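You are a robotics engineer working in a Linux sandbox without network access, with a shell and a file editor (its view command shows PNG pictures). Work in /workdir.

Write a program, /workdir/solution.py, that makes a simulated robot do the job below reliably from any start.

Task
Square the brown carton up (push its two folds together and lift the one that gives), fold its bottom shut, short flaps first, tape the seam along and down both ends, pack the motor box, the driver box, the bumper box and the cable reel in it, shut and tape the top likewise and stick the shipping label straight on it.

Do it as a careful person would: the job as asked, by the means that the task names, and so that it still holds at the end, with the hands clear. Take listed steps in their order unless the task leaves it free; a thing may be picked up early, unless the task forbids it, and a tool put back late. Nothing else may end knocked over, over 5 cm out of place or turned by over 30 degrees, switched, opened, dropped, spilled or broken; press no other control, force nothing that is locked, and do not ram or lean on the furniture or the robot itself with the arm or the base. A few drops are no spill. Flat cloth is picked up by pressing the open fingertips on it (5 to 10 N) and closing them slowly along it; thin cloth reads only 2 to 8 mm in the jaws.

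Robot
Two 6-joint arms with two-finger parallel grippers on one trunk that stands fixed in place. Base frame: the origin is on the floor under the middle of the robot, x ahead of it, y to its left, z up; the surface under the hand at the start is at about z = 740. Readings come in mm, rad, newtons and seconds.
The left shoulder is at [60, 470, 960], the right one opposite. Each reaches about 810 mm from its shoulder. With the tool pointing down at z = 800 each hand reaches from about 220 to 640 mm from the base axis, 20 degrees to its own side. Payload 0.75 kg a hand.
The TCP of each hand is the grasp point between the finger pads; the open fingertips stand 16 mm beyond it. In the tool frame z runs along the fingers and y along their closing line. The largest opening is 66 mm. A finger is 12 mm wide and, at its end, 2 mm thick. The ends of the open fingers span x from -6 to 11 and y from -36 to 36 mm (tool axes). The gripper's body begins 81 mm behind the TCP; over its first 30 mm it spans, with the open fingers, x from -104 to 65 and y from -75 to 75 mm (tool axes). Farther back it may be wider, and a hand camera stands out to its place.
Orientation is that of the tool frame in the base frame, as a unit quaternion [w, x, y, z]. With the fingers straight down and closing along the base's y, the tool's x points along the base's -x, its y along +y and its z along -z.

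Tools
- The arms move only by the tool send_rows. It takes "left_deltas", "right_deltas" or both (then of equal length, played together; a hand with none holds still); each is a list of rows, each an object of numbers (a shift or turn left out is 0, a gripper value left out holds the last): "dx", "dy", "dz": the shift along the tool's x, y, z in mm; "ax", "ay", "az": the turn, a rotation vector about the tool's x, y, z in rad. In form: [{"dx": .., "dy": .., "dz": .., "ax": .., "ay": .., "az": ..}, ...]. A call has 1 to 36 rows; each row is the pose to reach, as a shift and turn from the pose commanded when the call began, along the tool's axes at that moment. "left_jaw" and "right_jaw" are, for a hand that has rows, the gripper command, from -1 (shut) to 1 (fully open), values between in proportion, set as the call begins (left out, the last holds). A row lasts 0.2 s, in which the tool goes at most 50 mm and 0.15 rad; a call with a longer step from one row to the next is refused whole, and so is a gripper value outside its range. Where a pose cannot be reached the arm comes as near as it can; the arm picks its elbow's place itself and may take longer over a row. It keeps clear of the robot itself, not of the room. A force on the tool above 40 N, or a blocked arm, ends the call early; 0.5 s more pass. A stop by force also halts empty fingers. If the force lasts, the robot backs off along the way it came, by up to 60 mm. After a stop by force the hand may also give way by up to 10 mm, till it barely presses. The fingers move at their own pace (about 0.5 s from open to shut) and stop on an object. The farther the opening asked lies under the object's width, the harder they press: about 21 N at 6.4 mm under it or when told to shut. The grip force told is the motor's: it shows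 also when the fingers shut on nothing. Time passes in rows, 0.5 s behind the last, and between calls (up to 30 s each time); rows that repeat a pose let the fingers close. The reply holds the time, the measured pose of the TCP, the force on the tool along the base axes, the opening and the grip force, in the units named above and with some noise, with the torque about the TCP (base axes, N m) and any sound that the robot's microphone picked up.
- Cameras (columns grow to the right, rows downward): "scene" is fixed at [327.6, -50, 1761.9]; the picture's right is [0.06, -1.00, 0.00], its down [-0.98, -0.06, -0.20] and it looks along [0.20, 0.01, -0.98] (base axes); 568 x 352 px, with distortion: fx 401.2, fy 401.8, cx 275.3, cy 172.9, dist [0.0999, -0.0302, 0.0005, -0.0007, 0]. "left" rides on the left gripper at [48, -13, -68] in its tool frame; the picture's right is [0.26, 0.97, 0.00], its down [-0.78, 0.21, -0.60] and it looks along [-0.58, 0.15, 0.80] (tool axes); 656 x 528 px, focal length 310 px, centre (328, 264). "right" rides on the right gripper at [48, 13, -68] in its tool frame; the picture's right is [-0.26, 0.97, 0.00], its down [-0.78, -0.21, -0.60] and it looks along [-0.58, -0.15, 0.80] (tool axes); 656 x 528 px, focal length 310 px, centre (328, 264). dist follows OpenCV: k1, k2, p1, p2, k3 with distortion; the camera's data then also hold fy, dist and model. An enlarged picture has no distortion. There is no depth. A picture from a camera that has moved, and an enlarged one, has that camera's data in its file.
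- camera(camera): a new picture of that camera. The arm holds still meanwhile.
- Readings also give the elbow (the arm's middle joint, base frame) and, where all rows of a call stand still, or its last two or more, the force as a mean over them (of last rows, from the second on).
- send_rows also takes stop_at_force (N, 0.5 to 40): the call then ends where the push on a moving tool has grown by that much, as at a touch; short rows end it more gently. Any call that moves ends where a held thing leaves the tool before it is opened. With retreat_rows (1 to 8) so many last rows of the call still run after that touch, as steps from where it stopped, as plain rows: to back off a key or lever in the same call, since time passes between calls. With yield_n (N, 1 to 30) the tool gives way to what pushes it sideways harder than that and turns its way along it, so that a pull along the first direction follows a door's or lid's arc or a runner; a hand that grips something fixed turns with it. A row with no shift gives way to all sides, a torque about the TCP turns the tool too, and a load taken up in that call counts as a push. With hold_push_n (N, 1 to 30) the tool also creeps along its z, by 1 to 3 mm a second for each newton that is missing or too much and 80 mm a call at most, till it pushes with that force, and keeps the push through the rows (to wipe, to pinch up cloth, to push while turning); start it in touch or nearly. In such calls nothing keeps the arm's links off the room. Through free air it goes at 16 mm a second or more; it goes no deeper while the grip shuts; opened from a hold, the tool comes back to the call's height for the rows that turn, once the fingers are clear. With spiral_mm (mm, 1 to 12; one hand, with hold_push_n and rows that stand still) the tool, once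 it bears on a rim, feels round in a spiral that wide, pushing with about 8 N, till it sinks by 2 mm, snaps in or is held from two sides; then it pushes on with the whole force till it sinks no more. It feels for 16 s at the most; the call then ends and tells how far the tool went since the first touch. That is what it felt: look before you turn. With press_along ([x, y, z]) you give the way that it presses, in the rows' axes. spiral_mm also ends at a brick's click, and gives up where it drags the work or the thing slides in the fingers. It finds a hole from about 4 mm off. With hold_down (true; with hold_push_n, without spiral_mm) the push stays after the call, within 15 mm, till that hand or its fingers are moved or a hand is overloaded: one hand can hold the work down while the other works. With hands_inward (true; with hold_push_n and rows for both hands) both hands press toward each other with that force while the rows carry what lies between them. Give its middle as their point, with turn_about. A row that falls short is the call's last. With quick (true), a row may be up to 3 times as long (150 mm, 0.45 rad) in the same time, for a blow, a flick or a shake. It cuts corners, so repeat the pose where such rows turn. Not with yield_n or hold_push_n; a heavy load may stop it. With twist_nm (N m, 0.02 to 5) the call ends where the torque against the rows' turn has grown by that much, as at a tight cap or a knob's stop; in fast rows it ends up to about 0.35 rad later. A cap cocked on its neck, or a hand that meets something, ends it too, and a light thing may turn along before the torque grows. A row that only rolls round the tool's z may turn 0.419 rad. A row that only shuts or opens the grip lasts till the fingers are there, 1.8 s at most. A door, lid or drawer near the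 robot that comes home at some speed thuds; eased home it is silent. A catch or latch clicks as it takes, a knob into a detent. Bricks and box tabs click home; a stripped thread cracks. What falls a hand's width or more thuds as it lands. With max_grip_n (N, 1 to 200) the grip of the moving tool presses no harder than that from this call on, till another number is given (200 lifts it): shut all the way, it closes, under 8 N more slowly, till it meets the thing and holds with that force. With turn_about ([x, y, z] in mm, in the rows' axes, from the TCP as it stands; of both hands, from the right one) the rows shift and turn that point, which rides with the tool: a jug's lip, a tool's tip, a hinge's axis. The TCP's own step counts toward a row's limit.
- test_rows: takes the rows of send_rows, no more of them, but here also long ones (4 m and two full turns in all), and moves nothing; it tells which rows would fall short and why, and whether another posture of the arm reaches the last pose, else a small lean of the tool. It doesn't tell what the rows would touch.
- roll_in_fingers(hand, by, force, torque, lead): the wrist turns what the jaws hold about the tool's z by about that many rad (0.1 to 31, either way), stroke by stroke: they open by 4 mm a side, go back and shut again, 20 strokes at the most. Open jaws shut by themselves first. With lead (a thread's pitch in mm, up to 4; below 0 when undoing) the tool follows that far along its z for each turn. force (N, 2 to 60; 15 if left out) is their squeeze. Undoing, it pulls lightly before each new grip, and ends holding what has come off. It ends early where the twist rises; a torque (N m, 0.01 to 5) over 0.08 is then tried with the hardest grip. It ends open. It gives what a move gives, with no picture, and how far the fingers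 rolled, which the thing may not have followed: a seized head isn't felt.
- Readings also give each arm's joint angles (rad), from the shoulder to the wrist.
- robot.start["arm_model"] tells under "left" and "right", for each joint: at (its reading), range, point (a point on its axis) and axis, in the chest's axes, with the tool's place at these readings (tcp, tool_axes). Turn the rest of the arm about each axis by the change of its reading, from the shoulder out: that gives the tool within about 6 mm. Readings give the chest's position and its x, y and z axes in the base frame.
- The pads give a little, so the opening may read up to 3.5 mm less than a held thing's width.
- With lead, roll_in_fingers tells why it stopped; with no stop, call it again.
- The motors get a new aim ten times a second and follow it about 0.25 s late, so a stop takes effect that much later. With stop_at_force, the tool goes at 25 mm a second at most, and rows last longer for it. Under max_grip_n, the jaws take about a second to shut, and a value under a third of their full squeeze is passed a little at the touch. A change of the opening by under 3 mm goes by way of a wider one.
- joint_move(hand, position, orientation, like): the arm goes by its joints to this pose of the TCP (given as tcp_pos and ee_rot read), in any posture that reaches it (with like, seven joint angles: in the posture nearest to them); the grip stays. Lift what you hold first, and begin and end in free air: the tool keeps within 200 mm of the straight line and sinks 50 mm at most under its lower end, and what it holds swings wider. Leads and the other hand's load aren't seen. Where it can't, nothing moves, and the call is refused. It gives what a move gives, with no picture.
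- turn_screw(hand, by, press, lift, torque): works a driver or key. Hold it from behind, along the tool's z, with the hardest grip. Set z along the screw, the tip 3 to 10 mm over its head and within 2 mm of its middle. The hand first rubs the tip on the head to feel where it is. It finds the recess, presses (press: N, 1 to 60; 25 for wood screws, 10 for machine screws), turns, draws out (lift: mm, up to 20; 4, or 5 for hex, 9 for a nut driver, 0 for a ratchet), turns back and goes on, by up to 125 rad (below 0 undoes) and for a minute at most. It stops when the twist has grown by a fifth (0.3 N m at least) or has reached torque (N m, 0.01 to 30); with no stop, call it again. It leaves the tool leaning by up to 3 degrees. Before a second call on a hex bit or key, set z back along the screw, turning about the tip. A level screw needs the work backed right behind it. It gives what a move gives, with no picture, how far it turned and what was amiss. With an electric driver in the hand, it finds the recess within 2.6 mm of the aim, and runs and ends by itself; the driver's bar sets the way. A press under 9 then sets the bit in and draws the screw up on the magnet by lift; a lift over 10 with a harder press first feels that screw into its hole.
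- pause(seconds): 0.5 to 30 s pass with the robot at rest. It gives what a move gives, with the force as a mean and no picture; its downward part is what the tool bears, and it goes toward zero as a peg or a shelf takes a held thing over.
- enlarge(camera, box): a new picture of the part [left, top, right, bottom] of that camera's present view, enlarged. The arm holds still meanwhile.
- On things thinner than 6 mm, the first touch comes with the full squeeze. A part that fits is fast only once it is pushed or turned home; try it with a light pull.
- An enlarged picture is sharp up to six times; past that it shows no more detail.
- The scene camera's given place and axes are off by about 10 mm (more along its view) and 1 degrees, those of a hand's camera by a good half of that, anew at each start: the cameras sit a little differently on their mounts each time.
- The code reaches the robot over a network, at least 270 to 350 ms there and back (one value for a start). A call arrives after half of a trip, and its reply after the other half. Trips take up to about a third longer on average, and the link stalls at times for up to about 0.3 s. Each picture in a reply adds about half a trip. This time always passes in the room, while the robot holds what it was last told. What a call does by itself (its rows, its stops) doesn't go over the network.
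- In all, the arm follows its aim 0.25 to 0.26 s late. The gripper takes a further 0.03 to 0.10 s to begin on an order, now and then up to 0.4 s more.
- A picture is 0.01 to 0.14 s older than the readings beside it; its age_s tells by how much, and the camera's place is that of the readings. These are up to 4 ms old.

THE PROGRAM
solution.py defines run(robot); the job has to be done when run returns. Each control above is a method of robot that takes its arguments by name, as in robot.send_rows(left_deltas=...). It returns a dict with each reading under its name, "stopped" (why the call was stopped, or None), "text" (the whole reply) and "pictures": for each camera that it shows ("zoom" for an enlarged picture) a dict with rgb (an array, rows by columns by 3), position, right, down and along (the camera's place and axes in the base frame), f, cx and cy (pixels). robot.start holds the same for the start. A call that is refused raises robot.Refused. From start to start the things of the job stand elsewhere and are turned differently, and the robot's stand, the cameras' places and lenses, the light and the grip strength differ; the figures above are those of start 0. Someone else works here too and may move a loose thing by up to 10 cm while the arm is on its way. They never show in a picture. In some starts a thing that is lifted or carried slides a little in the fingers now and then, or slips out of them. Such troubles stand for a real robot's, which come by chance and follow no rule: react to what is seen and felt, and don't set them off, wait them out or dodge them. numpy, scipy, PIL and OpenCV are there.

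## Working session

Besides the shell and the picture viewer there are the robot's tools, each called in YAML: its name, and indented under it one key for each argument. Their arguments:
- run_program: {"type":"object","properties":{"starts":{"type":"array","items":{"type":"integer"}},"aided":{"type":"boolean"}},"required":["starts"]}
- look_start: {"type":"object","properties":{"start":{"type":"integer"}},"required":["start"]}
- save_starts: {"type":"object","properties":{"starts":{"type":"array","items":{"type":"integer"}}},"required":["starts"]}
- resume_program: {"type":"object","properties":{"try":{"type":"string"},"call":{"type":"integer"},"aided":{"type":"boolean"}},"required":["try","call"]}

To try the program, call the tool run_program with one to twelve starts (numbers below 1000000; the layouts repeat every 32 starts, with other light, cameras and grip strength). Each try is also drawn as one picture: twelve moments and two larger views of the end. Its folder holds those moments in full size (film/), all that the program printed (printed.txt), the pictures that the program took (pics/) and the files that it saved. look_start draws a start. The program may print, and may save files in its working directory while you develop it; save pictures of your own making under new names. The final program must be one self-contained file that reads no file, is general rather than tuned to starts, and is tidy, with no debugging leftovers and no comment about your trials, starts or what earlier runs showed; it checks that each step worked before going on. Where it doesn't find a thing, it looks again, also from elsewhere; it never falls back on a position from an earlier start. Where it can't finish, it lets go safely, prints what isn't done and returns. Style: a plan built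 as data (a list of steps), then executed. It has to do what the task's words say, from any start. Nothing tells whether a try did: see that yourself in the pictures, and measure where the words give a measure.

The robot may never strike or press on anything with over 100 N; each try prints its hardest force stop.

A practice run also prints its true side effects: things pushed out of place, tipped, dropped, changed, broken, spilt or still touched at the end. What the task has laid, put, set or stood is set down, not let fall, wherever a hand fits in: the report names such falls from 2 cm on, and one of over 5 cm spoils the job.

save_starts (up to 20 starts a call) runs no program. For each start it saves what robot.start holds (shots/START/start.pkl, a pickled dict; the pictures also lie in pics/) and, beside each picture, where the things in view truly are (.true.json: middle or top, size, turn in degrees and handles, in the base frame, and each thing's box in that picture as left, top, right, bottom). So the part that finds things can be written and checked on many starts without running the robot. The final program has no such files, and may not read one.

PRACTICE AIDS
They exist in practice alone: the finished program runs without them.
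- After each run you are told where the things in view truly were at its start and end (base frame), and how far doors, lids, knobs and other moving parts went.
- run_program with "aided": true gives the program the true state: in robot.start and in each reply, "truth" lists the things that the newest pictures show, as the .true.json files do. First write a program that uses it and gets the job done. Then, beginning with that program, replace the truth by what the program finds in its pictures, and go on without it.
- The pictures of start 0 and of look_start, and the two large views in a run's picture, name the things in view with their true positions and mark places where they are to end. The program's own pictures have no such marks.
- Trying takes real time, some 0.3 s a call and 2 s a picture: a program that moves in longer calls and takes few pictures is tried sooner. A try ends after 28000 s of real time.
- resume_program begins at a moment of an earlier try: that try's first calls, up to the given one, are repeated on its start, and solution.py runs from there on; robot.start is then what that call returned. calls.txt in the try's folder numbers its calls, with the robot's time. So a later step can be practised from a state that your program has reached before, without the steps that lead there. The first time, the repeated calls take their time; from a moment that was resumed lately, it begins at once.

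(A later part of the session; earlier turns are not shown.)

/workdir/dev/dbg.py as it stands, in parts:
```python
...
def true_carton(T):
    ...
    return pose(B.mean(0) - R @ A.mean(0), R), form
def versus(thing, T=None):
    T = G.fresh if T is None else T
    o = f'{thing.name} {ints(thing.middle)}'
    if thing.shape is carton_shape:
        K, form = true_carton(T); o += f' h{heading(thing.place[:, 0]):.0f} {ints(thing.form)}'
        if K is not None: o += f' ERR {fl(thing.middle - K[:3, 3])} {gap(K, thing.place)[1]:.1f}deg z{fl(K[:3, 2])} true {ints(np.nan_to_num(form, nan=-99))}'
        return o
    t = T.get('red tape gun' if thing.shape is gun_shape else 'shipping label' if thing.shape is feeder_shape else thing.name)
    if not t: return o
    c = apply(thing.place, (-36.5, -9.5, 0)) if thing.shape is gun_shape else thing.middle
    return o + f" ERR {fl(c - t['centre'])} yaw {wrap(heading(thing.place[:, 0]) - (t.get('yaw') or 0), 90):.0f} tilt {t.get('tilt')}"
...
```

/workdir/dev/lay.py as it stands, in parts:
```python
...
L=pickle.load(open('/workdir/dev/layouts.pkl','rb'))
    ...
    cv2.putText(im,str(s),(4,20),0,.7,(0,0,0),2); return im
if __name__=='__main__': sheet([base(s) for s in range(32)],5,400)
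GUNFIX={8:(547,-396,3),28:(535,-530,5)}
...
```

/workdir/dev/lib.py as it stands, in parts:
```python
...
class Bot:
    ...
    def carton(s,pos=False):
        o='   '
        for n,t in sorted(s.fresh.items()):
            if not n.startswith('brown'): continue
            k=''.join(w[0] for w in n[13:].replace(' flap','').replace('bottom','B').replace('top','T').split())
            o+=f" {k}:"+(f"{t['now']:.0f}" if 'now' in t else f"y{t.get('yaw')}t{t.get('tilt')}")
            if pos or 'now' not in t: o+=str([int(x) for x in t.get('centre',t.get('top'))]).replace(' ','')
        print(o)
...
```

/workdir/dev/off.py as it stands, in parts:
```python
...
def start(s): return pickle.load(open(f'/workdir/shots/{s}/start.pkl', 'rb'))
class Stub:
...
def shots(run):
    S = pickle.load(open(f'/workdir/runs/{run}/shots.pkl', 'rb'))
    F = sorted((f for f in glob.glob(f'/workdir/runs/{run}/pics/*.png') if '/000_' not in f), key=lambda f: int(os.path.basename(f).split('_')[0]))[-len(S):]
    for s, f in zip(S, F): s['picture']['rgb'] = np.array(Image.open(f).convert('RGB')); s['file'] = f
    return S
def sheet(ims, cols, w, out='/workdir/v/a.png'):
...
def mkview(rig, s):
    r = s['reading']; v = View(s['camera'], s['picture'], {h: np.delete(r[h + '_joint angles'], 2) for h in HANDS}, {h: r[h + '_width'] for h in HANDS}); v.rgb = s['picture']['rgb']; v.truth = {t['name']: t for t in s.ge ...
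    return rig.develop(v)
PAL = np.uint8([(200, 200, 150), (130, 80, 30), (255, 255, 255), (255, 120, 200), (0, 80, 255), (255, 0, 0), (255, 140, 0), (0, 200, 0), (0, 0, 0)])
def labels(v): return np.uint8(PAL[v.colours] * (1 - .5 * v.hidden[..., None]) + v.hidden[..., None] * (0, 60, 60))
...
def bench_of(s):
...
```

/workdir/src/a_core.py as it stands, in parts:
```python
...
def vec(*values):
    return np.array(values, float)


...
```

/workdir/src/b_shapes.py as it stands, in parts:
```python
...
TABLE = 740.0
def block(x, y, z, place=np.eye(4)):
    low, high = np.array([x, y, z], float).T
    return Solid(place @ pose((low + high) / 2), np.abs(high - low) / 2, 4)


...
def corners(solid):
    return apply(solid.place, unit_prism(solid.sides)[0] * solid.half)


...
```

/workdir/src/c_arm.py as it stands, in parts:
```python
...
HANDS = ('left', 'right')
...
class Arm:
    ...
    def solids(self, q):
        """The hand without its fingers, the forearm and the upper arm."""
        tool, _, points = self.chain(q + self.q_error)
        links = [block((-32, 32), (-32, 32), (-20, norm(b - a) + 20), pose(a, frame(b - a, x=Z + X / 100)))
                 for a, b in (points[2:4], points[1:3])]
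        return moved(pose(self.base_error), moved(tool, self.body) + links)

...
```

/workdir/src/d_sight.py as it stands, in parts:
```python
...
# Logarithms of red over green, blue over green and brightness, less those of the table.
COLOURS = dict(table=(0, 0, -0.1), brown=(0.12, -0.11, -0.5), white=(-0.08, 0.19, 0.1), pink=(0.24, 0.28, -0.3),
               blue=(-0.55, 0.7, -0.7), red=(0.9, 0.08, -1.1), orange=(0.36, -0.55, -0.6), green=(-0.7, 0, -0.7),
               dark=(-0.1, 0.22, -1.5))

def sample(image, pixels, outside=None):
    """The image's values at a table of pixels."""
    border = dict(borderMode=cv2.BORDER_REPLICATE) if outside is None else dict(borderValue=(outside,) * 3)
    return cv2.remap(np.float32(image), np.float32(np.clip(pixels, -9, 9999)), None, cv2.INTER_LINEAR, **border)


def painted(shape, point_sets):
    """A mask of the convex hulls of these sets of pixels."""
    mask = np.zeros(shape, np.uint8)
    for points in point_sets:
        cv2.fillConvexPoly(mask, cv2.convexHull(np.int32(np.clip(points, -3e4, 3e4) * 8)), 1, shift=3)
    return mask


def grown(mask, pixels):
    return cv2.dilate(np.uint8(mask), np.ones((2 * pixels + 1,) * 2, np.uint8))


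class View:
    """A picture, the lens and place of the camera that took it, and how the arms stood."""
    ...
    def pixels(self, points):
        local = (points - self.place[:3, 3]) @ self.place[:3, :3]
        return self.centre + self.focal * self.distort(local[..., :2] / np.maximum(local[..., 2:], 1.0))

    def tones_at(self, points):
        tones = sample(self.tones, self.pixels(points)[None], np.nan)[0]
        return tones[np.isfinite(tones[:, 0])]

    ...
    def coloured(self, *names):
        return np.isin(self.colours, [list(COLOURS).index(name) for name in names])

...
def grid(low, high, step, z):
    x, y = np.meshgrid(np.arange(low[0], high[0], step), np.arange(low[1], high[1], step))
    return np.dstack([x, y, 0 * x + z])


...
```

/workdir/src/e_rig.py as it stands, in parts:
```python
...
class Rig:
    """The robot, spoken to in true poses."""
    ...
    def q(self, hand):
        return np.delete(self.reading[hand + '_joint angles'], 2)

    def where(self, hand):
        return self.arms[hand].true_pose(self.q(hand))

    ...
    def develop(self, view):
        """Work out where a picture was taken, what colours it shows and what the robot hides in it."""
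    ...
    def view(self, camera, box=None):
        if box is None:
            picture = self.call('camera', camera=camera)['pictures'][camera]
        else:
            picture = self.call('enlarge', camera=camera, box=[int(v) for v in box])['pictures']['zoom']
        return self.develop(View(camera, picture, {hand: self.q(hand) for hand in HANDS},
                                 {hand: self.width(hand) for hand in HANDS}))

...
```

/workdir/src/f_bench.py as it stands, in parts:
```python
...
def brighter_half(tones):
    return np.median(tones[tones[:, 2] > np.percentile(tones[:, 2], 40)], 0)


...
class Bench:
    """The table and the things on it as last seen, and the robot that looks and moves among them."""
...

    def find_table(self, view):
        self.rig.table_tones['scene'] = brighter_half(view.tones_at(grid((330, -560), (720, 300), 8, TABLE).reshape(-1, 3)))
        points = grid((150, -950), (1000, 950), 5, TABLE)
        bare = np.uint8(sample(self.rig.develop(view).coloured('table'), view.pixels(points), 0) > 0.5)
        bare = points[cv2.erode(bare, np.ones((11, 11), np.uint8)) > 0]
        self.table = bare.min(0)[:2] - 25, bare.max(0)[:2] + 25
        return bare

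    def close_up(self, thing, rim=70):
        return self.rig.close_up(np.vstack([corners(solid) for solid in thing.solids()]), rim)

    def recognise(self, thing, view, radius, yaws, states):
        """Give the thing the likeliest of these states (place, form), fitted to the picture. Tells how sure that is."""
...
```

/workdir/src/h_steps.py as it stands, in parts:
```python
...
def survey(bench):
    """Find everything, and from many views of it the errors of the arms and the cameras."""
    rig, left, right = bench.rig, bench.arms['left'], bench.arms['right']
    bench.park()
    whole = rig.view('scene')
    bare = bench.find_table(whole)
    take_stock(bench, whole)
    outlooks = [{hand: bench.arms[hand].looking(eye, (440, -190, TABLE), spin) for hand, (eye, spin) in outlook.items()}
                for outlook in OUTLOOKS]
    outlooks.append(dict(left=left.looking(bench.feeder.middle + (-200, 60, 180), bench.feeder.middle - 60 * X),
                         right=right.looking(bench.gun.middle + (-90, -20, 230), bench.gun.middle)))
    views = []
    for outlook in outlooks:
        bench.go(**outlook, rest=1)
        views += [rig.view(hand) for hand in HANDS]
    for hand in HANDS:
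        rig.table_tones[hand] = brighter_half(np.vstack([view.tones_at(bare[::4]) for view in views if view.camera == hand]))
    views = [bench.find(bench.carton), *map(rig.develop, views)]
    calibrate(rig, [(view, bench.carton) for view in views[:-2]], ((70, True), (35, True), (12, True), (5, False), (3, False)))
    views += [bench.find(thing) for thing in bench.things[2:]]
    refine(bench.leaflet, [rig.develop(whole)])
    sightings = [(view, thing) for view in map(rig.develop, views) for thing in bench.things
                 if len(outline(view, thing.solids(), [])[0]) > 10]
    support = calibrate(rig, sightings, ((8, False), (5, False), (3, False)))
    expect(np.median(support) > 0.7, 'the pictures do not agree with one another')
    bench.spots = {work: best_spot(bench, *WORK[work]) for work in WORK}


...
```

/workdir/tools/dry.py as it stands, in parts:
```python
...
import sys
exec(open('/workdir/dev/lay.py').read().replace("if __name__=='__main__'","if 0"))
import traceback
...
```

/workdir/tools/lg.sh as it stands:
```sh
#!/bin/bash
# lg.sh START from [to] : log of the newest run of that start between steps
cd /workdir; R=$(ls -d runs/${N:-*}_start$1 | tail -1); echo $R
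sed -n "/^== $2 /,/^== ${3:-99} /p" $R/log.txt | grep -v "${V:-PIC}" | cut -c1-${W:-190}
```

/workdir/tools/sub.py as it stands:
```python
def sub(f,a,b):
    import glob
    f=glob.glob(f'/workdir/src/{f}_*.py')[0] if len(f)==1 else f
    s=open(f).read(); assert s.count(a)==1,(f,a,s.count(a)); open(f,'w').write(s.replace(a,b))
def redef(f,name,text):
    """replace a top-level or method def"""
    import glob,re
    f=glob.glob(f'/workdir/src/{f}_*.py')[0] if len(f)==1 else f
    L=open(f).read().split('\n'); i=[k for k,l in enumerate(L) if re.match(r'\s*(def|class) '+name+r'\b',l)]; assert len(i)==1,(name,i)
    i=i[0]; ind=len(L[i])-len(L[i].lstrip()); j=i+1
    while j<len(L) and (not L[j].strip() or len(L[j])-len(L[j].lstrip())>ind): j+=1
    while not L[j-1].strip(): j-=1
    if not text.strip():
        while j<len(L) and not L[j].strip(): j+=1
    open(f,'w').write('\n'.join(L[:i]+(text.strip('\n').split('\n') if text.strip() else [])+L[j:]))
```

```bash
cd /workdir && for s in 33 34 35 40 45 49 50; do echo "--- $s"; grep -E "square_up:13(39|41|42|43|46)" runs/066_start$s/log.txt | grep -v "STOPPED\|PIC" | head -5 | sed 's/.*square_up://' | cut -c1-150; done
```

```text
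--- 33
1339 |l [367,12,752] e[-0.9,-1.0,0.2] F[-4,6,8] w0 |r [319,-310,770] e[-0.2,-1.8,-0.1] F[-4,-3,11] w66
1341 |l [368,10,761] e[-0.5,-2.9,2.9] F[0,-2,-5] w0 |r [319,-310,770] e[-0.3,-2.1,-1.1] F[2,1,1] w66
1342 |l [385,3,759] e[0.0,-0.4,0.8] F[-3,5,3] w0
1343 |l [384,2,756] e[-0.4,-1.2,-0.7] F[-3,4,7] w0
1346 |l [385,2,755] e[-0.0,-1.5,-1.5] F[-2,5,13] w0 |r [328,-296,770] e[0.3,-2.1,-0.2] F[-8,-8,7] w66
--- 34
1339 |l [351,-117,750] e[-0.9,0.2,-2.3] F[-3,10,6] w0 |r [299,-439,770] e[-2.0,-2.1,-0.6] F[-3,-2,12] w66
1341 |l [352,-117,757] e[-0.2,-0.2,1.0] F[0,0,-4] w0 |r [299,-439,770] e[-1.7,-2.1,-0.9] F[-2,-2,9] w66
1342 |l [367,-127,755] e[-0.9,-0.2,-0.4] F[-3,9,3] w0
1343 |l [368,-126,753] e[0.1,0.8,-0.9] F[-2,6,7] w0
1346 |l [368,-127,753] e[0.2,0.2,-0.3] F[-2,7,14] w0 |r [309,-425,770] e[0.4,-1.6,0.4] F[-8,-6,8] w66
--- 35
1339 |l [360,-26,751] e[-2.4,-0.9,-1.5] F[-2,5,6] w0 |r [293,-344,770] e[-2.1,-1.9,-0.7] F[-4,-2,12] w66
1341 |l [361,-29,760] e[-1.2,-3.4,3.2] F[2,-3,-5] w0 |r [294,-344,770] e[-1.8,-1.9,-0.6] F[-3,-2,10] w66
1342 |l [377,-39,758] e[-1.5,-2.9,1.2] F[-3,5,2] w0
1343 |l [378,-38,755] e[-0.5,-2.5,0.5] F[0,0,5] w0
1346 |l [377,-38,754] e[0.0,0.0,0.0] F[0,0,2] w0 |r [295,-344,770] e[0.0,0.0,0.0] F[-3,-2,5] w66
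--- 40
1339 |l [368,-12,753] e[-1.7,-2.7,0.8] F[-2,4,8] w0 |r [322,-331,771] e[0.2,-1.2,1.0] F[-3,-1,11] w66
1341 |l [369,-13,761] e[-1.1,-4.3,2.5] F[1,-4,-4] w0 |r [321,-331,772] e[-1.0,-1.7,-0.7] F[3,1,-2] w66
1342 |l [386,-20,759] e[-0.9,-1.5,-0.1] F[-3,6,3] w0
1343 |l [386,-20,757] e[-0.7,-1.4,-0.2] F[-1,2,6] w0
1346 |l [387,-20,756] e[0.1,-1.7,-0.7] F[-3,4,13] w0 |r [331,-316,771] e[0.5,-1.0,0.0] F[-8,-7,7] w66
--- 45
1339 |l [369,-30,754] e[-1.3,-1.4,1.8] F[-4,8,9] w0 |r [400,-353,769] e[-1.6,-1.6,-1.0] F[-1,-1,6] w66
1341 |l [369,-31,763] e[-1.3,-2.6,3.3] F[2,-4,-5] w0 |r [400,-353,770] e[-1.5,-1.5,-0.9] F[-3,-2,5] w66
1342 |l [388,-35,760] e[-0.5,-0.5,0.6] F[-4,7,3] w0
1343 |l [388,-34,756] e[-0.6,-0.4,-1.8] F[0,1,4] w0
1346 |l [388,-35,756] e[-0.6,-0.8,-1.4] F[-2,4,11] w0 |r [407,-337,770] e[0.6,-0.7,1.0] F[-8,-6,6] w66
--- 49
1339 |l [354,-23,752] e[-2.1,-0.8,0.1] F[-4,6,8] w0 |r [354,-347,770] e[0.5,-1.1,-0.1] F[2,1,2] w66
1341 |l [354,-24,760] e[-1.8,-2.5,2.2] F[2,-4,-4] w0 |r [353,-347,770] e[0.3,-1.3,-1.1] F[3,1,0] w65
1342 |l [372,-31,758] e[-1.5,-1.7,-0.2] F[-2,8,4] w0
1343 |l [373,-30,755] e[-0.9,-1.1,-0.7] F[-2,3,6] w0
1346 |l [372,-31,755] e[-1.1,-1.7,-1.0] F[-3,4,13] w0 |r [360,-330,771] e[0.4,1.4,0.7] F[-4,-2,3] w66
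--- 50
1339 |l [307,-73,753] e[-1.5,-3.5,0.9] F[-1,2,2] w0 |r [388,-385,770] e[0.1,-1.1,-0.2] F[1,1,6] w66
1341 |l [307,-72,763] e[-1.4,-2.6,4.0] F[3,-7,-4] w0 |r [388,-385,770] e[-0.6,-1.3,-1.1] F[2,0,0] w66
1342 |l [325,-75,760] e[-1.8,-2.6,1.3] F[-3,8,4] w0
1343 |l [326,-76,759] e[-1.5,-3.4,2.0] F[-2,-2,7] w0
1346 |l [325,-75,755] e[-1.9,-2.8,-2.0] F[-1,0,10] w0 |r [390,-370,770] e[-0.0,-2.5,-0.1] F[-5,-4,3] w66
```

```bash
cd /workdir && for s in 49 50; do W=175 tools/lg.sh $s 3 4 | grep -v withdraw | sed -n '11,19p'; done;  W=175 tools/lg.sh 49 3 4 | grep "SEEN\|FAIL" | tail -12
```

```text
  [76 t=144] square_up:1346 |l [372,-31,755] e[-1.1,-1.7,-1.0] F[-3,4,13] w0 |r [360,-330,771] e[0.4,1.4,0.7] F[-4,-2,3] w66
  [77 t=150] square_up:1347 |r [417,-198,915] e[3.8,1.3,3.5] F[-5,-5,0] w66
  [78 t=152] square_up:1348 |r [435,-149,884] e[0.9,0.4,0.3] F[-5,-5,2] w66
  [79 t=154] square_up:1349 |l [348,-18,793] e[1.3,0.1,1.4] F[2,-5,-5] w0
  [80 t=156] square_up:1350 |r [444,-122,853] e[-0.9,1.6,1.2] F[-5,-5,6] w66
  [82 t=171] square_up:1352 |r [404,-222,943] e[-0.1,-0.4,1.2] F[4,2,0] w66
   SEEN scene 0.77 brown carton [484,-107,814] h67 [79,5,-3,-2,-4,3,-2,-1,0] ERR [10.9,18.1,-4.2] 0.5deg z[0.9,-0.4,-0.0] true [92,0,0,0,0,-99,0,0,-99]
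FAILED the carton does not stay square
== 3 square the carton up call 88 t=188
  [77 t=148] square_up:1346 |l [325,-75,755] e[-1.9,-2.8,-2.0] F[-1,0,10] w0 |r [390,-370,770] e[-0.0,-2.5,-0.1] F[-5,-4,3] w66
  [78 t=154] square_up:1347 |r [410,-225,913] e[0.8,1.1,1.3] F[-5,-4,0] w66
  [79 t=156] square_up:1348 |r [416,-173,884] e[-0.6,0.5,-0.0] F[-4,-5,2] w66
  [80 t=158] square_up:1349 |l [300,-67,792] e[1.5,1.1,-0.9] F[3,-8,-5] w0
  [81 t=160] square_up:1350 |r [418,-145,853] e[-1.7,1.1,1.7] F[-7,-6,7] w66
  [83 t=175] square_up:1352 |r [405,-250,942] e[-0.5,0.3,0.2] F[5,3,0] w66
   SEEN scene 0.57 brown carton [463,-142,797] h-7 [42,1,2,4,1,-1,0,0,0] ERR [13.8,-11.1,-21.7] 90.0deg z[1.0,-0.1,-0.0] true [92,0,0,0,0,0,0,0,-99]
FAILED the carton does not stay square
== 3 square the carton up call 89 t=193
FAILED the carton does not stay square
   SEEN scene 0.80 brown carton [482,-110,815] h67 [82,3,-3,-1,-4,3,-2,-1,0]
   SEEN scene 0.76 brown carton [482,-110,815] h67 [82,5,-3,-2,-5,4,-2,-1,0] ERR [9.0,14.5,-4.1] 0.5deg z[0.9,-0.4,0.0] true [92,0,0,0,0,-99,-99,0,-99]
   SEEN scene 0.66 brown carton [493,-84,811] h68 [79,4,-1,0,-3,0,-3,-2,0] ERR [11.2,16.3,-7.7] 1.2deg z[0.9,-0.4,-0.0] true [93,0,0,0,0,-99,0,0,-99]
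FAILED the carton does not stay square
   SEEN scene 0.78 brown carton [491,-87,811] h67 [83,3,-3,-2,-3,3,-4,-2,0]
   SEEN scene 0.77 brown carton [492,-84,811] h67 [81,6,-5,-3,-4,7,-5,-2,0] ERR [10.3,16.4,-7.6] 0.5deg z[0.9,-0.4,-0.0] true [93,0,0,0,0,-99,-99,0,-99]
   SEEN scene 0.41 brown carton [515,-63,790] h-22 [42,1,1,4,0,-1,-1,0,0] ERR [23.6,14.2,-28.9] 88.2deg z[0.9,-0.4,-0.0] true [93,0,0,0,0,-99,0,0,-99]
   SEEN scene 0.50 brown carton [504,-61,812] h-23 [102,-1,-2,0,0,-1,-4,-1,0]
   SEEN left 0.38 brown carton [485,-99,790] h67 [46,-1,1,0,0,0,0,0,0]
   SEEN right 0.46 brown carton [483,-56,812] h-23 [90,0,8,0,0,0,-5,1,-2]
FAILED the brown carton is nowhere to be seen
```

```bash
cd /workdir && for s in 49 50 40 45 35 33 34; do echo -n "$s: "; grep -E "PIC|FAILED" runs/066_start$s/log.txt | grep -B1 FAILED | grep PIC | awk '{printf "%s(%s) ", $2,$5}' | sed 's/:[0-9]*//g'; echo; done
cat > /tmp/t2.py <<'E'
exec(open('/workdir/dev/off.py').read())
import re
ims=[]
for a in sys.argv[1:]:
    s,k=map(int,a.split(':')); S=shots(f'066_start{s}'); b,v=bench_of(S[k-1]); ims+=[v.rgb,labels(v)]
sheet(ims,4,400)
E
python3 /tmp/t2.py $(for s in 49 50 40 45; do grep -E "PIC|FAILED" runs/066_start$s/log.txt | grep -B1 "FAILED.*stay" | grep PIC | head -1 | awk -v s=$s '{printf "%s:%s ", s,$2}'; done; for s in 33 34; do grep -E "PIC|FAILED" runs/066_start$s/log.txt | grep -B1 "FAILED.*shut" | grep PIC | head -1 | awk -v s=$s '{printf "%s:%s ", s,$2}'; done)
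```

```text
49: 37(find_lying) 40(find_lying) 47(find_lying) 
50: 31(clear_the_way) 37(find_lying) 38(find_lying) 39(find_lying) 
40: 39(find_folded) 42(find_folded) 45(find_folded) 
45: 36(drag_flat) 53(find_folded) 56(find_folded) 59(find_folded) 
35: 36(square_up) 48(find_folded) 51(find_folded) 77(confirm) 109(find_folded) 
33: 64(confirm) 71(find_folded) 78(find_folded) 85(find_folded) 
34: 31(clear_the_way) 38(drag_flat) 60(confirm) 67(find_folded) 74(find_folded) 
```

View /workdir/v/a.png

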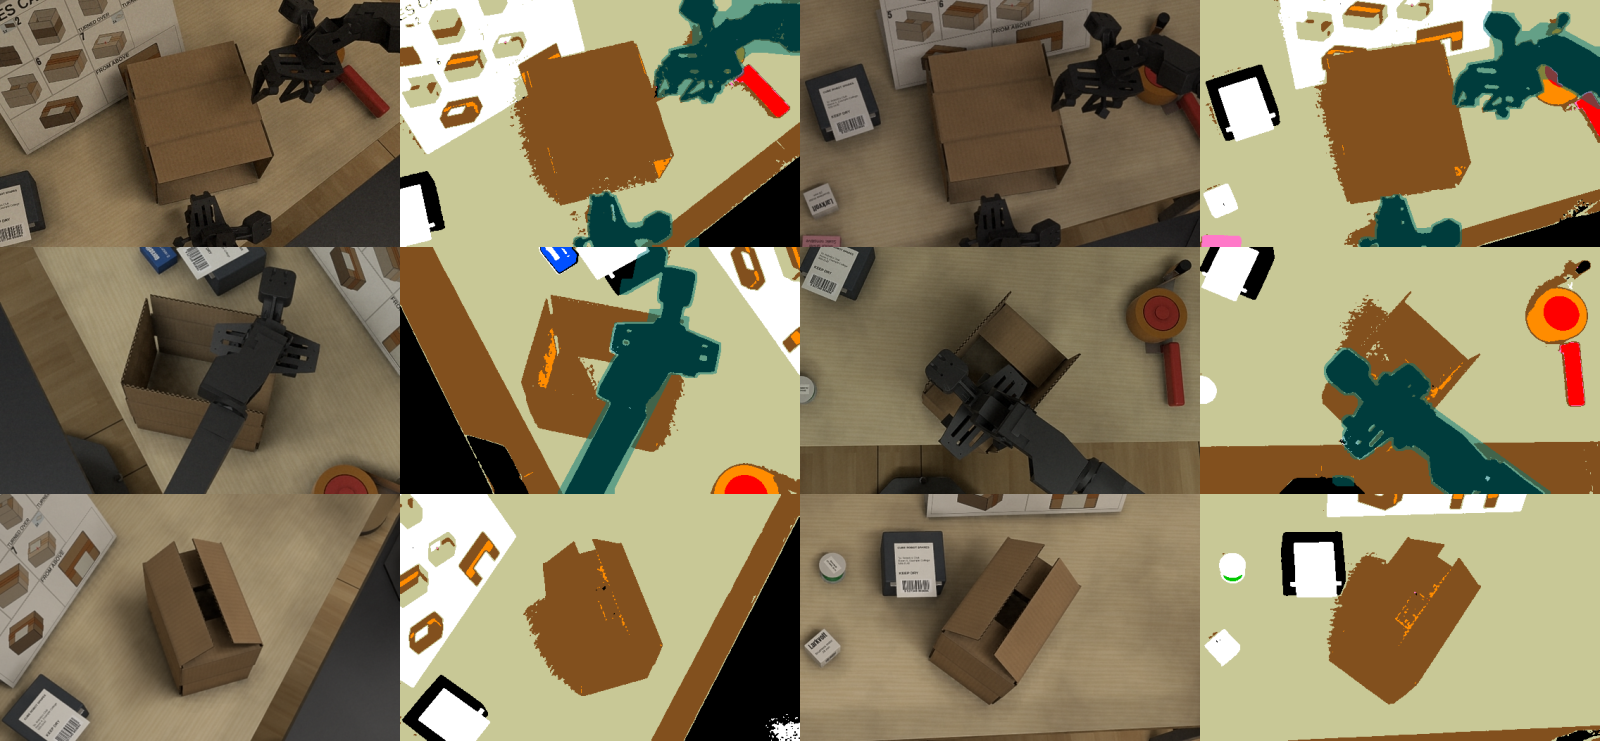

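```bash
cd /workdir && for s in 34 45; do W=150 tools/lg.sh $s 2 3 | grep -v withdraw | sed -n '3,10p' | sed 's/\[2,0,0,0,0,0,0,0,0\]//; s/z\[.*//'; done; for s in 33 34; do W=150 tools/lg.sh $s 8 9 | grep "SEEN"; W=190 tools/lg.sh $s 9 10 | grep "SEEN\|FAIL\|:151[567]" | head -7| sed 's/brown carton//; s/z\[[-0-9.,]*\]//'; done; W=150 tools/lg.sh 35 12 13 | grep -v withdraw | head -22
```

```text
   SEEN scene 0.97 brown carton [446,-294,747] h119 
  [75 t=154] drag_flat:1312 |l [319,-189,793] e[-0.7,-1.9,0.3] F[-4,10,3] w0 |r [504,-397,802] e[1.8,-2.5,3.6] F[-4,1,2] w0
   SEEN scene 0.91 brown carton [446,-294,747] h119  ERR [-1.3,-5.7,0.2] 0.3deg 
  [77 t=156] drag_flat:1313 |l [319,-189,770] e[-0.4,-1.9,2.8] F[-2,10,3] w0 |r [502,-396,774] e[-0.2,-1.1,1.6] F[1,0,2] w0
  [78 t=157] drag_flat:1314 |l [319,-189,767] e[-0.1,-2.2,4.0] F[-1,2,4] w0 |r [500,-396,768] e[-2.3,-1.5,0.2] F[-2,-1,6] w0
  [79 t=163] drag_flat:1315 |l [429,-136,764] e[-1.6,0.3,1.1] F[-7,11,6] w0 |r [350,-398,769] e[0.5,-0.7,1.3] F[4,-1,-1] w0
  [80 t=164] drag_flat:1316 |l [432,-134,808] e[1.7,1.4,4.5] F[5,-11,-3] w0 |r [351,-395,811] e[2.0,2.0,2.7] F[1,0,-4] w0
   SEEN scene 0.99 brown carton [418,-309,747] h65  ERR [-1.7,-5.8,0.2] 0.4deg 
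   SEEN scene 0.97 brown carton [483,-143,747] h101 
  [71 t=140] drag_flat:1312 |l [393,-9,797] e[-0.1,-2.1,1.5] F[-4,6,2] w0 |r [505,-254,797] e[1.1,1.8,-0.9] F[-4,-3,2] w0
   SEEN scene 0.94 brown carton [483,-143,747] h101  ERR [0.1,1.5,0.3] 0.4deg 
  [73 t=142] drag_flat:1313 |l [394,-10,773] e[0.9,-3.4,3.3] F[1,0,3] w0 |r [504,-255,772] e[0.0,1.3,0.3] F[0,1,2] w0
  [74 t=143] drag_flat:1314 |l [394,-10,769] e[0.4,-2.8,3.1] F[1,0,4] w0 |r [504,-255,769] e[-0.6,1.0,1.2] F[-3,-2,8] w0
  [75 t=146] drag_flat:1315 |l [455,-28,768] e[1.2,0.6,3.8] F[-6,7,7] w0 |r [429,-301,769] e[1.9,-0.5,1.0] F[6,3,-1] w0
  [76 t=148] drag_flat:1316 |l [455,-26,805] e[0.9,2.4,0.5] F[4,-4,-3] w0 |r [429,-302,811] e[1.9,-1.3,2.9] F[1,0,-3] w0
   SEEN scene 0.90 brown carton [478,-190,747] h75  ERR [-0.0,1.7,0.3] 0.2deg 
   SEEN scene 0.77 tape gun [523,-437,769]
   SEEN right 0.00 tape gun [522,-437,769] ERR [59.3,-27.4,0.0] yaw -41 tilt 0
   SEEN scene 0.97 tape gun [523,-438,769] ERR [-4.3,-1.6,0.0] yaw 0 tilt 0
   SEEN right 0.60 tape gun [526,-439,769] ERR [-2.1,-2.5,0.0] yaw 0 tilt 0
   SEEN scene 0.85  [427,-146,864] h-40 [89,90,53,88,51,1,1,0,2] ERR [-3.9,-2.2,-0.0] 0.3deg  true [88,89,52,89,52,0,2,-99,1]
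   SEEN scene 0.83  [426,-147,864] h-40 [88,90,54,88,51,0,1,0,1] ERR [-4.3,-2.6,-0.0] 0.2deg  true [88,89,52,89,52,-99,2,0,-99]
   SEEN scene 0.22  [475,-140,864] h-131 [91,89,90,88,90,1,0,0,2] ERR [43.7,2.8,-0.0] 91.4deg  true [88,90,90,90,90,-99,1,0,-99]
   SEEN scene 0.88  [427,-135,864] h-42 [88,90,54,87,52,0,1,0,2]
FAILED the flaps do not shut
   SEEN scene 0.94 tape gun [523,-440,769] ERR [-4.0,-2.2,0.0] yaw 1 tilt 0
   SEEN right 0.57 tape gun [525,-442,769] ERR [-1.8,-3.4,0.0] yaw 0 tilt 0
   SEEN scene 0.65 tape gun [561,-555,769]
   SEEN right 0.00 tape gun [561,-555,769] ERR [67.5,-14.1,0.0] yaw -42 tilt 0
   SEEN scene 0.95 tape gun [561,-555,769] ERR [-2.6,-5.8,0.0] yaw 1 tilt 0
   SEEN right 0.93 tape gun [561,-556,769] ERR [-2.3,-6.5,0.0] yaw 0 tilt 0
   SEEN scene 0.87  [425,-140,864] h-39 [88,92,52,90,52,1,2,0,1] ERR [0.7,-5.7,0.0] 0.2deg  true [88,92,52,-99,-99,0,2,-99,-99]
   SEEN scene 0.84  [425,-140,864] h-38 [88,92,52,90,52,1,3,1,1] ERR [0.1,-5.3,-0.0] 0.1deg  true [88,92,52,92,52,-99,-99,0,-99]
   SEEN scene 0.18  [456,-153,864] h-130 [89,92,90,90,90,1,2,0,1] ERR [32.7,-17.7,-0.0] 92.5deg  true [88,92,90,92,90,-99,2,0,-99]
   SEEN scene 0.87  [424,-134,864] h-39 [87,92,53,90,53,0,2,0,2]
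FAILED the flaps do not shut
   SEEN scene 0.95 tape gun [559,-554,769] ERR [-2.4,-5.4,0.0] yaw 0 tilt 0
   SEEN right 0.92 tape gun [560,-555,769] ERR [-1.8,-6.2,0.0] yaw -0 tilt 0
runs/066_start35
== 12 pack the motor box call 268 t=645
   SEEN scene 0.86 brown carton [391,8,790] h-62 [87,88,89,87,95,1,0,0,2] ERR [-0.8,1.8,0.0] 0.1deg z[0.0,-0.0,1.0] true [87,90,90,90,-99,0,0,0,-99]
   SEEN scene 0.58 motor box [302,433,759] ERR [-0.7,14.6,0.0] yaw 0 tilt 0
  [271 t=652] pack:1593 |r [251,-580,1080] e[0.6,0.1,0.3] F[4,-1,3] w0
  [272 t=659] pick:1225 |l [302,436,842] e[-0.8,1.7,-0.1] F[0,-1,2] w66
   SEEN left 1.00 motor box [301,420,759] ERR [-1.9,1.5,0.0] yaw 0 tilt 0
  [274 t=662] pick:1227 |l [301,422,781] e[-0.4,0.2,-1.1] F[1,0,2] w66
  [275 t=664] pick:1228 |l [300,422,780] e[-1.2,0.2,-1.7] F[-1,1,1] w0
FAILED the fingers have missed the motor box
== 12 pack the motor box call 280 t=675
   SEEN scene 0.88 brown carton [391,8,790] h-62 [87,87,90,86,96,1,0,0,2]
   SEEN scene 0.99 motor box [263,364,759] ERR [-3.1,1.3,0.0] yaw 0 tilt 0
  [283 t=678] pack:1593 |r [250,-582,1079] e[-0.2,-2.4,-1.2] F[3,-1,1] w25
  [284 t=683] pick:1225 |l [262,362,842] e[-0.8,-0.1,-0.0] F[1,1,3] w66
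   SEEN left 0.98 motor box [264,364,759] ERR [-1.9,0.8,0.0] yaw 1 tilt 0
  [286 t=686] pick:1227 |l [263,361,782] e[-1.0,-1.0,-0.2] F[1,0,3] w66
  [287 t=688] pick:1228 |l [263,361,781] e[-1.0,-0.7,-0.8] F[1,1,2] w51
  [288 t=689] pick:1232 |l [264,362,812] e[0.4,-0.2,0.1] F[-1,-1,-5] w51
  [289 t=696] pack:1595 |l [407,21,971] e[-0.6,-1.8,0.5] F[0,-1,1] w51
   SEEN scene 0.87 brown carton [391,8,790] h-62 [87,87,90,86,97,1,0,0,2] ERR [-0.6,1.5,-0.0] 0.2deg z[0.0,0.0,1.0] true [87,-99,90,90,-99,0,0,0,1]
   HOLD [-0.3,-0.7,-1.0] 0.9deg motor box [407,15,949] ERR [-2.3,2.2,0.5] yaw 0 tilt 14
```

```bash
cd /workdir && cat >> dev/off.py <<'E'
import re
_d = open('/workdir/dev/dbg.py').read(); exec(_d[_d.index('SIDES = '):_d.index('def versus')])
def full_carton(v, b):
    """true place and form of the carton in a shot, in the program's own frame (fitted)"""
    try: K, f = true_carton(v.truth)
    except Exception: return None, None
    if K is None or sum(n.startswith('brown carton') for n in v.truth) < 5: return None, None
    return K, np.where(np.isnan(f), b.carton.form, f)
E
tail -12 dev/off.py | head -5; cat > /tmp/t3.py <<'E'
exec(open('/workdir/dev/off.py').read())
import matplotlib; matplotlib.use('Agg'); import matplotlib.pyplot as plt
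E
python3 /tmp/t3.py 2>&1 | tail -1
cat > /tmp/t3.py <<'E'
exec(open('/workdir/dev/off.py').read())
ims=[]
for s in (33,34,35,37,40,45,49,50):
    S=[x for x in shots(f'066_start{s}')[24:] if x['camera']=='scene']; A=[];B=[]
    for sh in S[::3]:
        b,v=bench_of(sh); K,f=full_carton(v,b)
        if K is None: continue
        b.carton.place,b.carton.form=K,f; m=painted(v.shape,[v.pixels(corners(x)) for x in b.carton.solids()])
        o=grown(painted(v.shape,[v.pixels(corners(x)) for x in b.solids(b.carton)])|v.hidden,14)
        tb=painted(v.shape,[v.pixels(corners(block((b.table[0][0]+40,750),(-560,300),(739,740))))])
        T=v.tones-b.rig.table_tones['scene']
        A.append(T[(grown(1-m,12)==0)&(o==0)][::7]); B.append(T[(grown(m,12)==0)&(o==0)&(tb>0)][::7])
    A,B=np.vstack(A),np.vstack(B)
    for ax,rng in (((0,2),((-.1,.35),(-2,.4))),((0,1),((-.1,.35),(-.45,.15)))):
        H=[np.histogram2d(P[:,ax[1]],P[:,ax[0]],(100,130),rng[::-1])[0][::-1] for P in (A,B)]
        im=np.uint8(np.dstack([np.log1p(H[0])/np.log1p(H[0].max()),np.log1p(H[1])/np.log1p(H[1].max()),0*H[0]])*255); im=cv2.resize(im,(390,300),interpolation=cv2.INTER_NEAREST)
        for c in ('table','brown'): p=COLOURS[c]; cv2.circle(im,(int((p[ax[0]]-rng[0][0])/np.ptp(rng[0])*390),int(300-(p[ax[1]]-rng[1][0])/np.ptp(rng[1])*300)),3,(255,255,255),-1)
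        cv2.putText(im,str(s),(4,20),0,.6,(255,255,255),1); im[:,-1]=im[-1]=100; ims.append(im)
sheet(ims,4,390)
E
python3 /tmp/t3.py
```

```text
    for h, a in d['arms'].items(): b.arms[h].__dict__.update(a, thing=T.get(a['thing']))
    for h, a in b.arms.items():
        if a.thing: a.thing.place = b.rig.where(h) @ inv(a.grip)
    return b, mkview(b.rig, s)
import re
ModuleNotFoundError: No module named 'matplotlib'<string>:15: UserWarning: Optimal rotation is not uniquely or poorly defined for the given sets of vectors.
```

View /workdir/v/a.png

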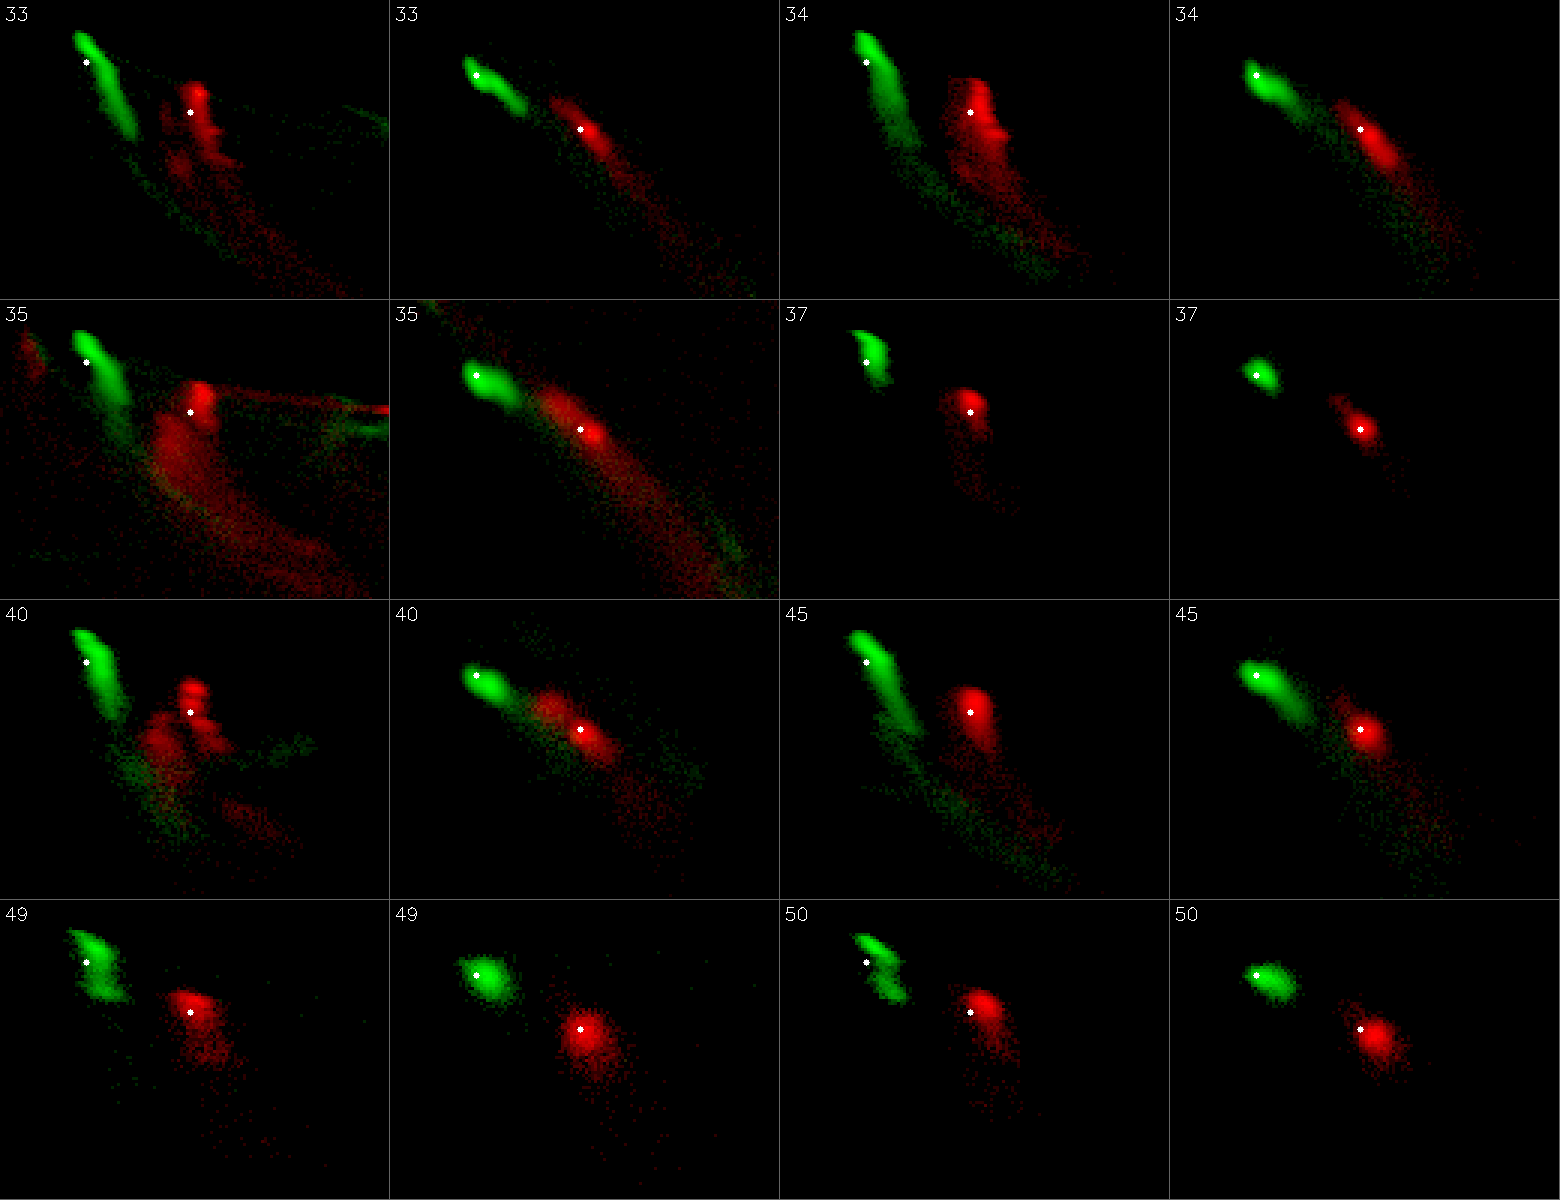

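```bash
cd /workdir && python3 - <<'E'
exec(open('tools/sub.py').read())
sub('d',"""COLOURS = dict(table=(0, 0, -0.1), brown=(0.12, -0.11, -0.5), white=(-0.08, 0.19, 0.1), pink=(0.24, 0.28, -0.3),
               blue=(-0.55, 0.7, -0.7), red=(0.9, 0.08, -1.1), orange=(0.36, -0.55, -0.6), green=(-0.7, 0, -0.7),
               dark=(-0.1, 0.22, -1.5))""","""COLOURS = dict(table=(0, 0, -0.1), shade=(0.035, -0.05, -0.7), brown=(0.12, -0.11, -0.55), white=(-0.08, 0.19, 0.1),
               pink=(0.24, 0.28, -0.3), blue=(-0.55, 0.7, -0.7), red=(0.9, 0.08, -1.1), orange=(0.36, -0.55, -0.6),
               green=(-0.7, 0, -0.7), dark=(-0.1, 0.22, -1.5))""")
E
cat > /tmp/t4.py <<'E'
exec(open('/workdir/dev/lay.py').read().replace("if __name__=='__main__'","if 0"))
ims=[]
for s in (33,34,35,37,40,45,49,50):
    S=shots(f'066_start{s}'); b,_=bench_of(S[26]); v=mkview(b.rig,S[0]); print(s,b.table,L[s%32]['table'])
    if s in (34,50,33):
        im=v.rgb.copy(); (x0,y0),(x1,y1)=b.table
        cv2.polylines(im,[np.int32(v.pixels(np.array([(x0,y0,740),(x1,y0,740),(x1,y1,740),(x0,y1,740)])))],True,(0,255,0)); ims+=[im,labels(v)]
sheet(ims,2,568)
E
sed -i 's/^PAL = np.uint8(\[(200, 200, 150), /PAL = np.uint8([(200, 200, 150), (150, 150, 120), /' dev/off.py; python3 /tmp/t4.py
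```

```text
Traceback (most recent call last):
  File "/tmp/t4.py", line 4, in <module>
    S=shots(f'066_start{s}'); b,_=bench_of(S[26]); v=mkview(b.rig,S[0]); print(s,b.table,L[s%32]['table'])
                                  ~~~~~~~~^^^^^^^
  File "<string>", line 23, in bench_of
TypeError: unhashable type: 'dict'
```

View /workdir/v/a.png

```text
The path /workdir/v/a.png does not exist. Please provide a valid path.
```

```bash
cd /workdir && sed -i "1s/.*/exec(open('\/workdir\/dev\/off.py').read()); L=pickle.load(open('\/workdir\/dev\/layouts.pkl','rb'))/" /tmp/t4.py && python3 /tmp/t4.py
```

```text
33 (array([ 215., -675.]), array([935., 540.])) (np.float64(226.0), np.float64(-700.0), np.float64(496.0))
34 (array([ 240., -735.]), array([955., 970.])) (np.float64(226.0), np.float64(-856.0), np.float64(344.0))
35 (array([ 225., -820.]), array([920., 480.])) (np.float64(222.0), np.float64(-752.0), np.float64(452.0))
37 (array([ 175., -815.]), array([880., 445.])) (np.float64(186.0), np.float64(-808.0), np.float64(400.0))
40 (array([ 290., -735.]), array([1020.,  460.])) (np.float64(278.0), np.float64(-464.0), np.float64(440.0))
45 (array([ 340., -735.]), array([1020.,  495.])) (np.float64(322.0), np.float64(-756.0), np.float64(456.0))
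49 (array([ 220., -710.]), array([920., 515.])) (np.float64(226.0), np.float64(-708.0), np.float64(500.0))
50 (array([ 225., -845.]), array([940., 575.])) (np.float64(230.0), np.float64(-756.0), np.float64(456.0))
```

View /workdir/v/a.png

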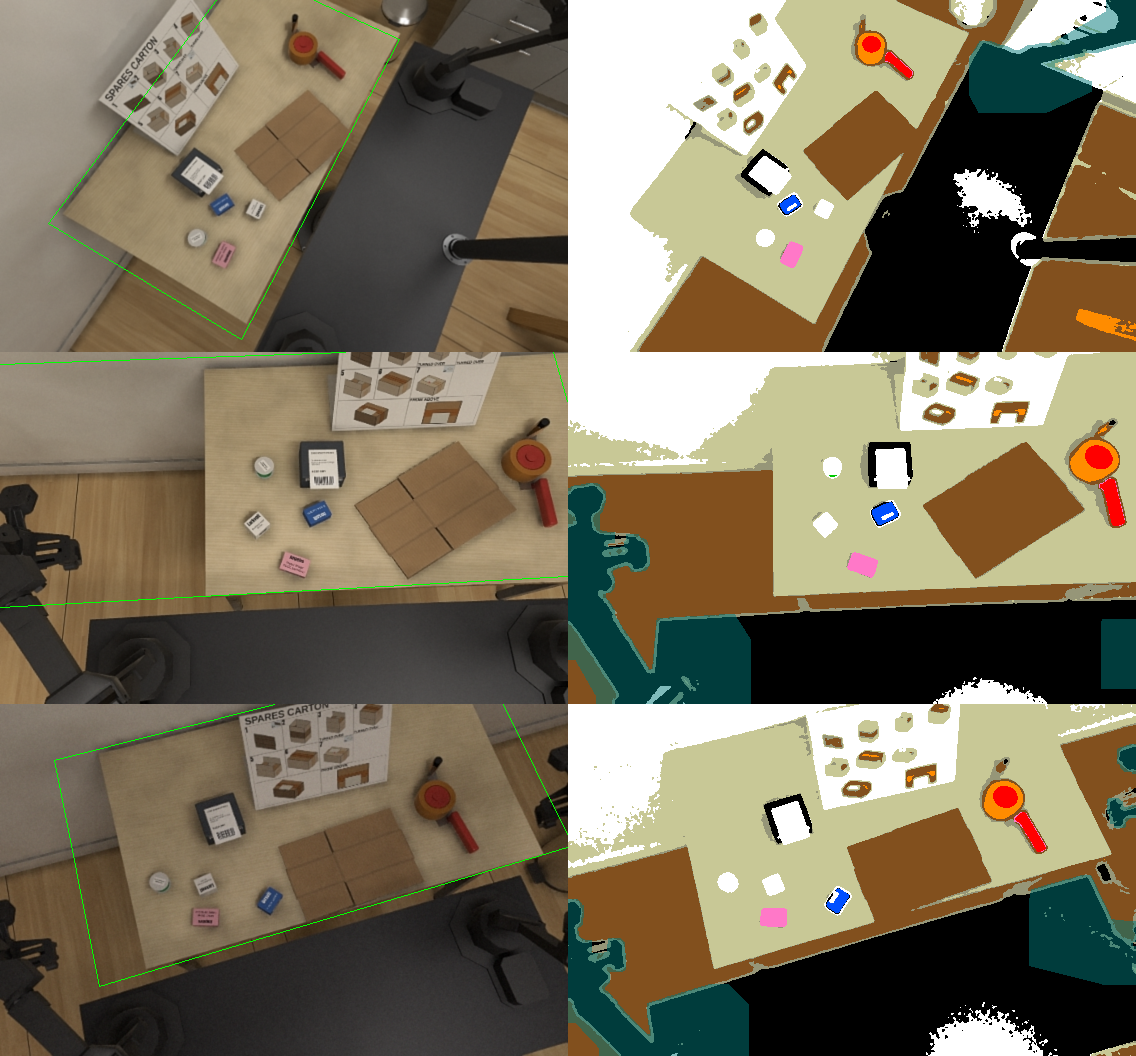

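```bash
cd /workdir; python3 - <<'E'
exec(open('tools/sub.py').read())
redef('f','find_table','''
    def find_table(self, view):
        """Its sides are taken near the robot, where the floor is behind them. Returns points where it is bare."""
        self.rig.table_tones['scene'] = brighter_half(view.tones_at(grid((330, -560), (720, 300), 8, TABLE).reshape(-1, 3)))
        points = grid((150, -950), (1000, 950), 5, TABLE)
        bare = np.uint8(sample(self.rig.develop(view).coloured('table'), view.pixels(points), 0) > 0.5)
        bare = points[cv2.erode(bare, np.ones((11, 11), np.uint8)) > 0]
        near = bare[:, 0].min()
        right, left = zip(*(bare[bare[:, 0] <= near + depth, 1][[0, -1]] for depth in (60, 200)))
        self.table = vec(near - 25, min(right) - 25), vec(near + 650, min(left) + 25)
        return bare
''')
sub('h',"""    bench.spots = {work""","""    bench.find_table(whole)
    bench.spots = {work""")
E
cat > /tmp/t4.py <<'E'
exec(open('/workdir/dev/off.py').read()); L=pickle.load(open('/workdir/dev/layouts.pkl','rb'))
for s in (33,34,35,37,40,45,49,50):
    S=shots(f'066_start{s}'); b,_=bench_of(S[26]); v=mkview(b.rig,S[0]); b.find_table(v); print(s,b.table,np.array(L[s%32]['table']))
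for s in sorted(map(int,os.listdir('/workdir/shots'))):
    st=start(s); b=Bench(Rig(Stub(st))); v=View('scene',st['pictures']['scene'],{h:b.rig.q(h) for h in HANDS},{h:66 for h in HANDS}); b.find_table(v); t=L[s%32]['table']; print(s,b.table[0][0]-t[0],b.table[1][1]-t[2],b.table[1][1]-b.table[0][1],end=' | ')
E
python3 /tmp/t4.py
```

```text
33 (array([ 225., -700.]), array([900., 495.])) [ 226. -700.  496.]
34 (array([ 230., -630.]), array([905., 340.])) [ 226. -856.  344.]
35 (array([ 230., -745.]), array([905., 450.])) [ 222. -752.  452.]
37 (array([ 175., -765.]), array([850., 390.])) [ 186. -808.  400.]
40 (array([ 280., -550.]), array([955., 445.])) [ 278. -464.  440.]
45 (array([ 330., -745.]), array([1005.,  450.])) [ 322. -756.  456.]
49 (array([ 230., -695.]), array([905., 500.])) [ 226. -708.  500.]
50 (array([ 230., -750.]), array([905., 445.])) [ 230. -756.  456.]
0 24.0 -262.0 895.0 | 1 9.0 -6.0 1195.0 | 2 4.0 -9.0 1200.0 | 3 3.0 3.0 1200.0 | 4 10.0 -12.0 1185.0 | 5 -6.0 -20.0 1205.0 | 6 21.0 -10.0 1140.0 | 7 -14.0 2.0 920.0 | 8 17.0 5.0 570.0 | 9 12.0 -9.0 1195.0 | 10 -17.0 -210.0 1000.0 | 11 15.0 1.0 1180.0 | 12 30.0 -239.0 960.0 | 13 3.0 -1.0 1210.0 | 14 -18.0 -19.0 1190.0 | 15 29.0 -52.0 1160.0 | 16 -12.0 -22.0 1190.0 | 17 14.0 -145.0 1075.0 | 18 10.0 -1.0 1205.0 | 19 -12.0 -14.0 1145.0 | 20 -17.0 -72.0 1090.0 | 21 -3.0 -175.0 1010.0 | 22 -9.0 -10.0 1160.0 | 23 -13.0 -130.0 1095.0 | 24 -13.0 -180.0 1010.0 | 25 13.0 -78.0 1110.0 | 26 -2.0 -224.0 970.0 | 27 9.0 6.0 900.0 | 28 3.0 -177.0 660.0 | 29 -23.0 -22.0 1190.0 | 30 -14.0 -4.0 1025.0 | 31 -1.0 -18.0 1065.0 | 
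```

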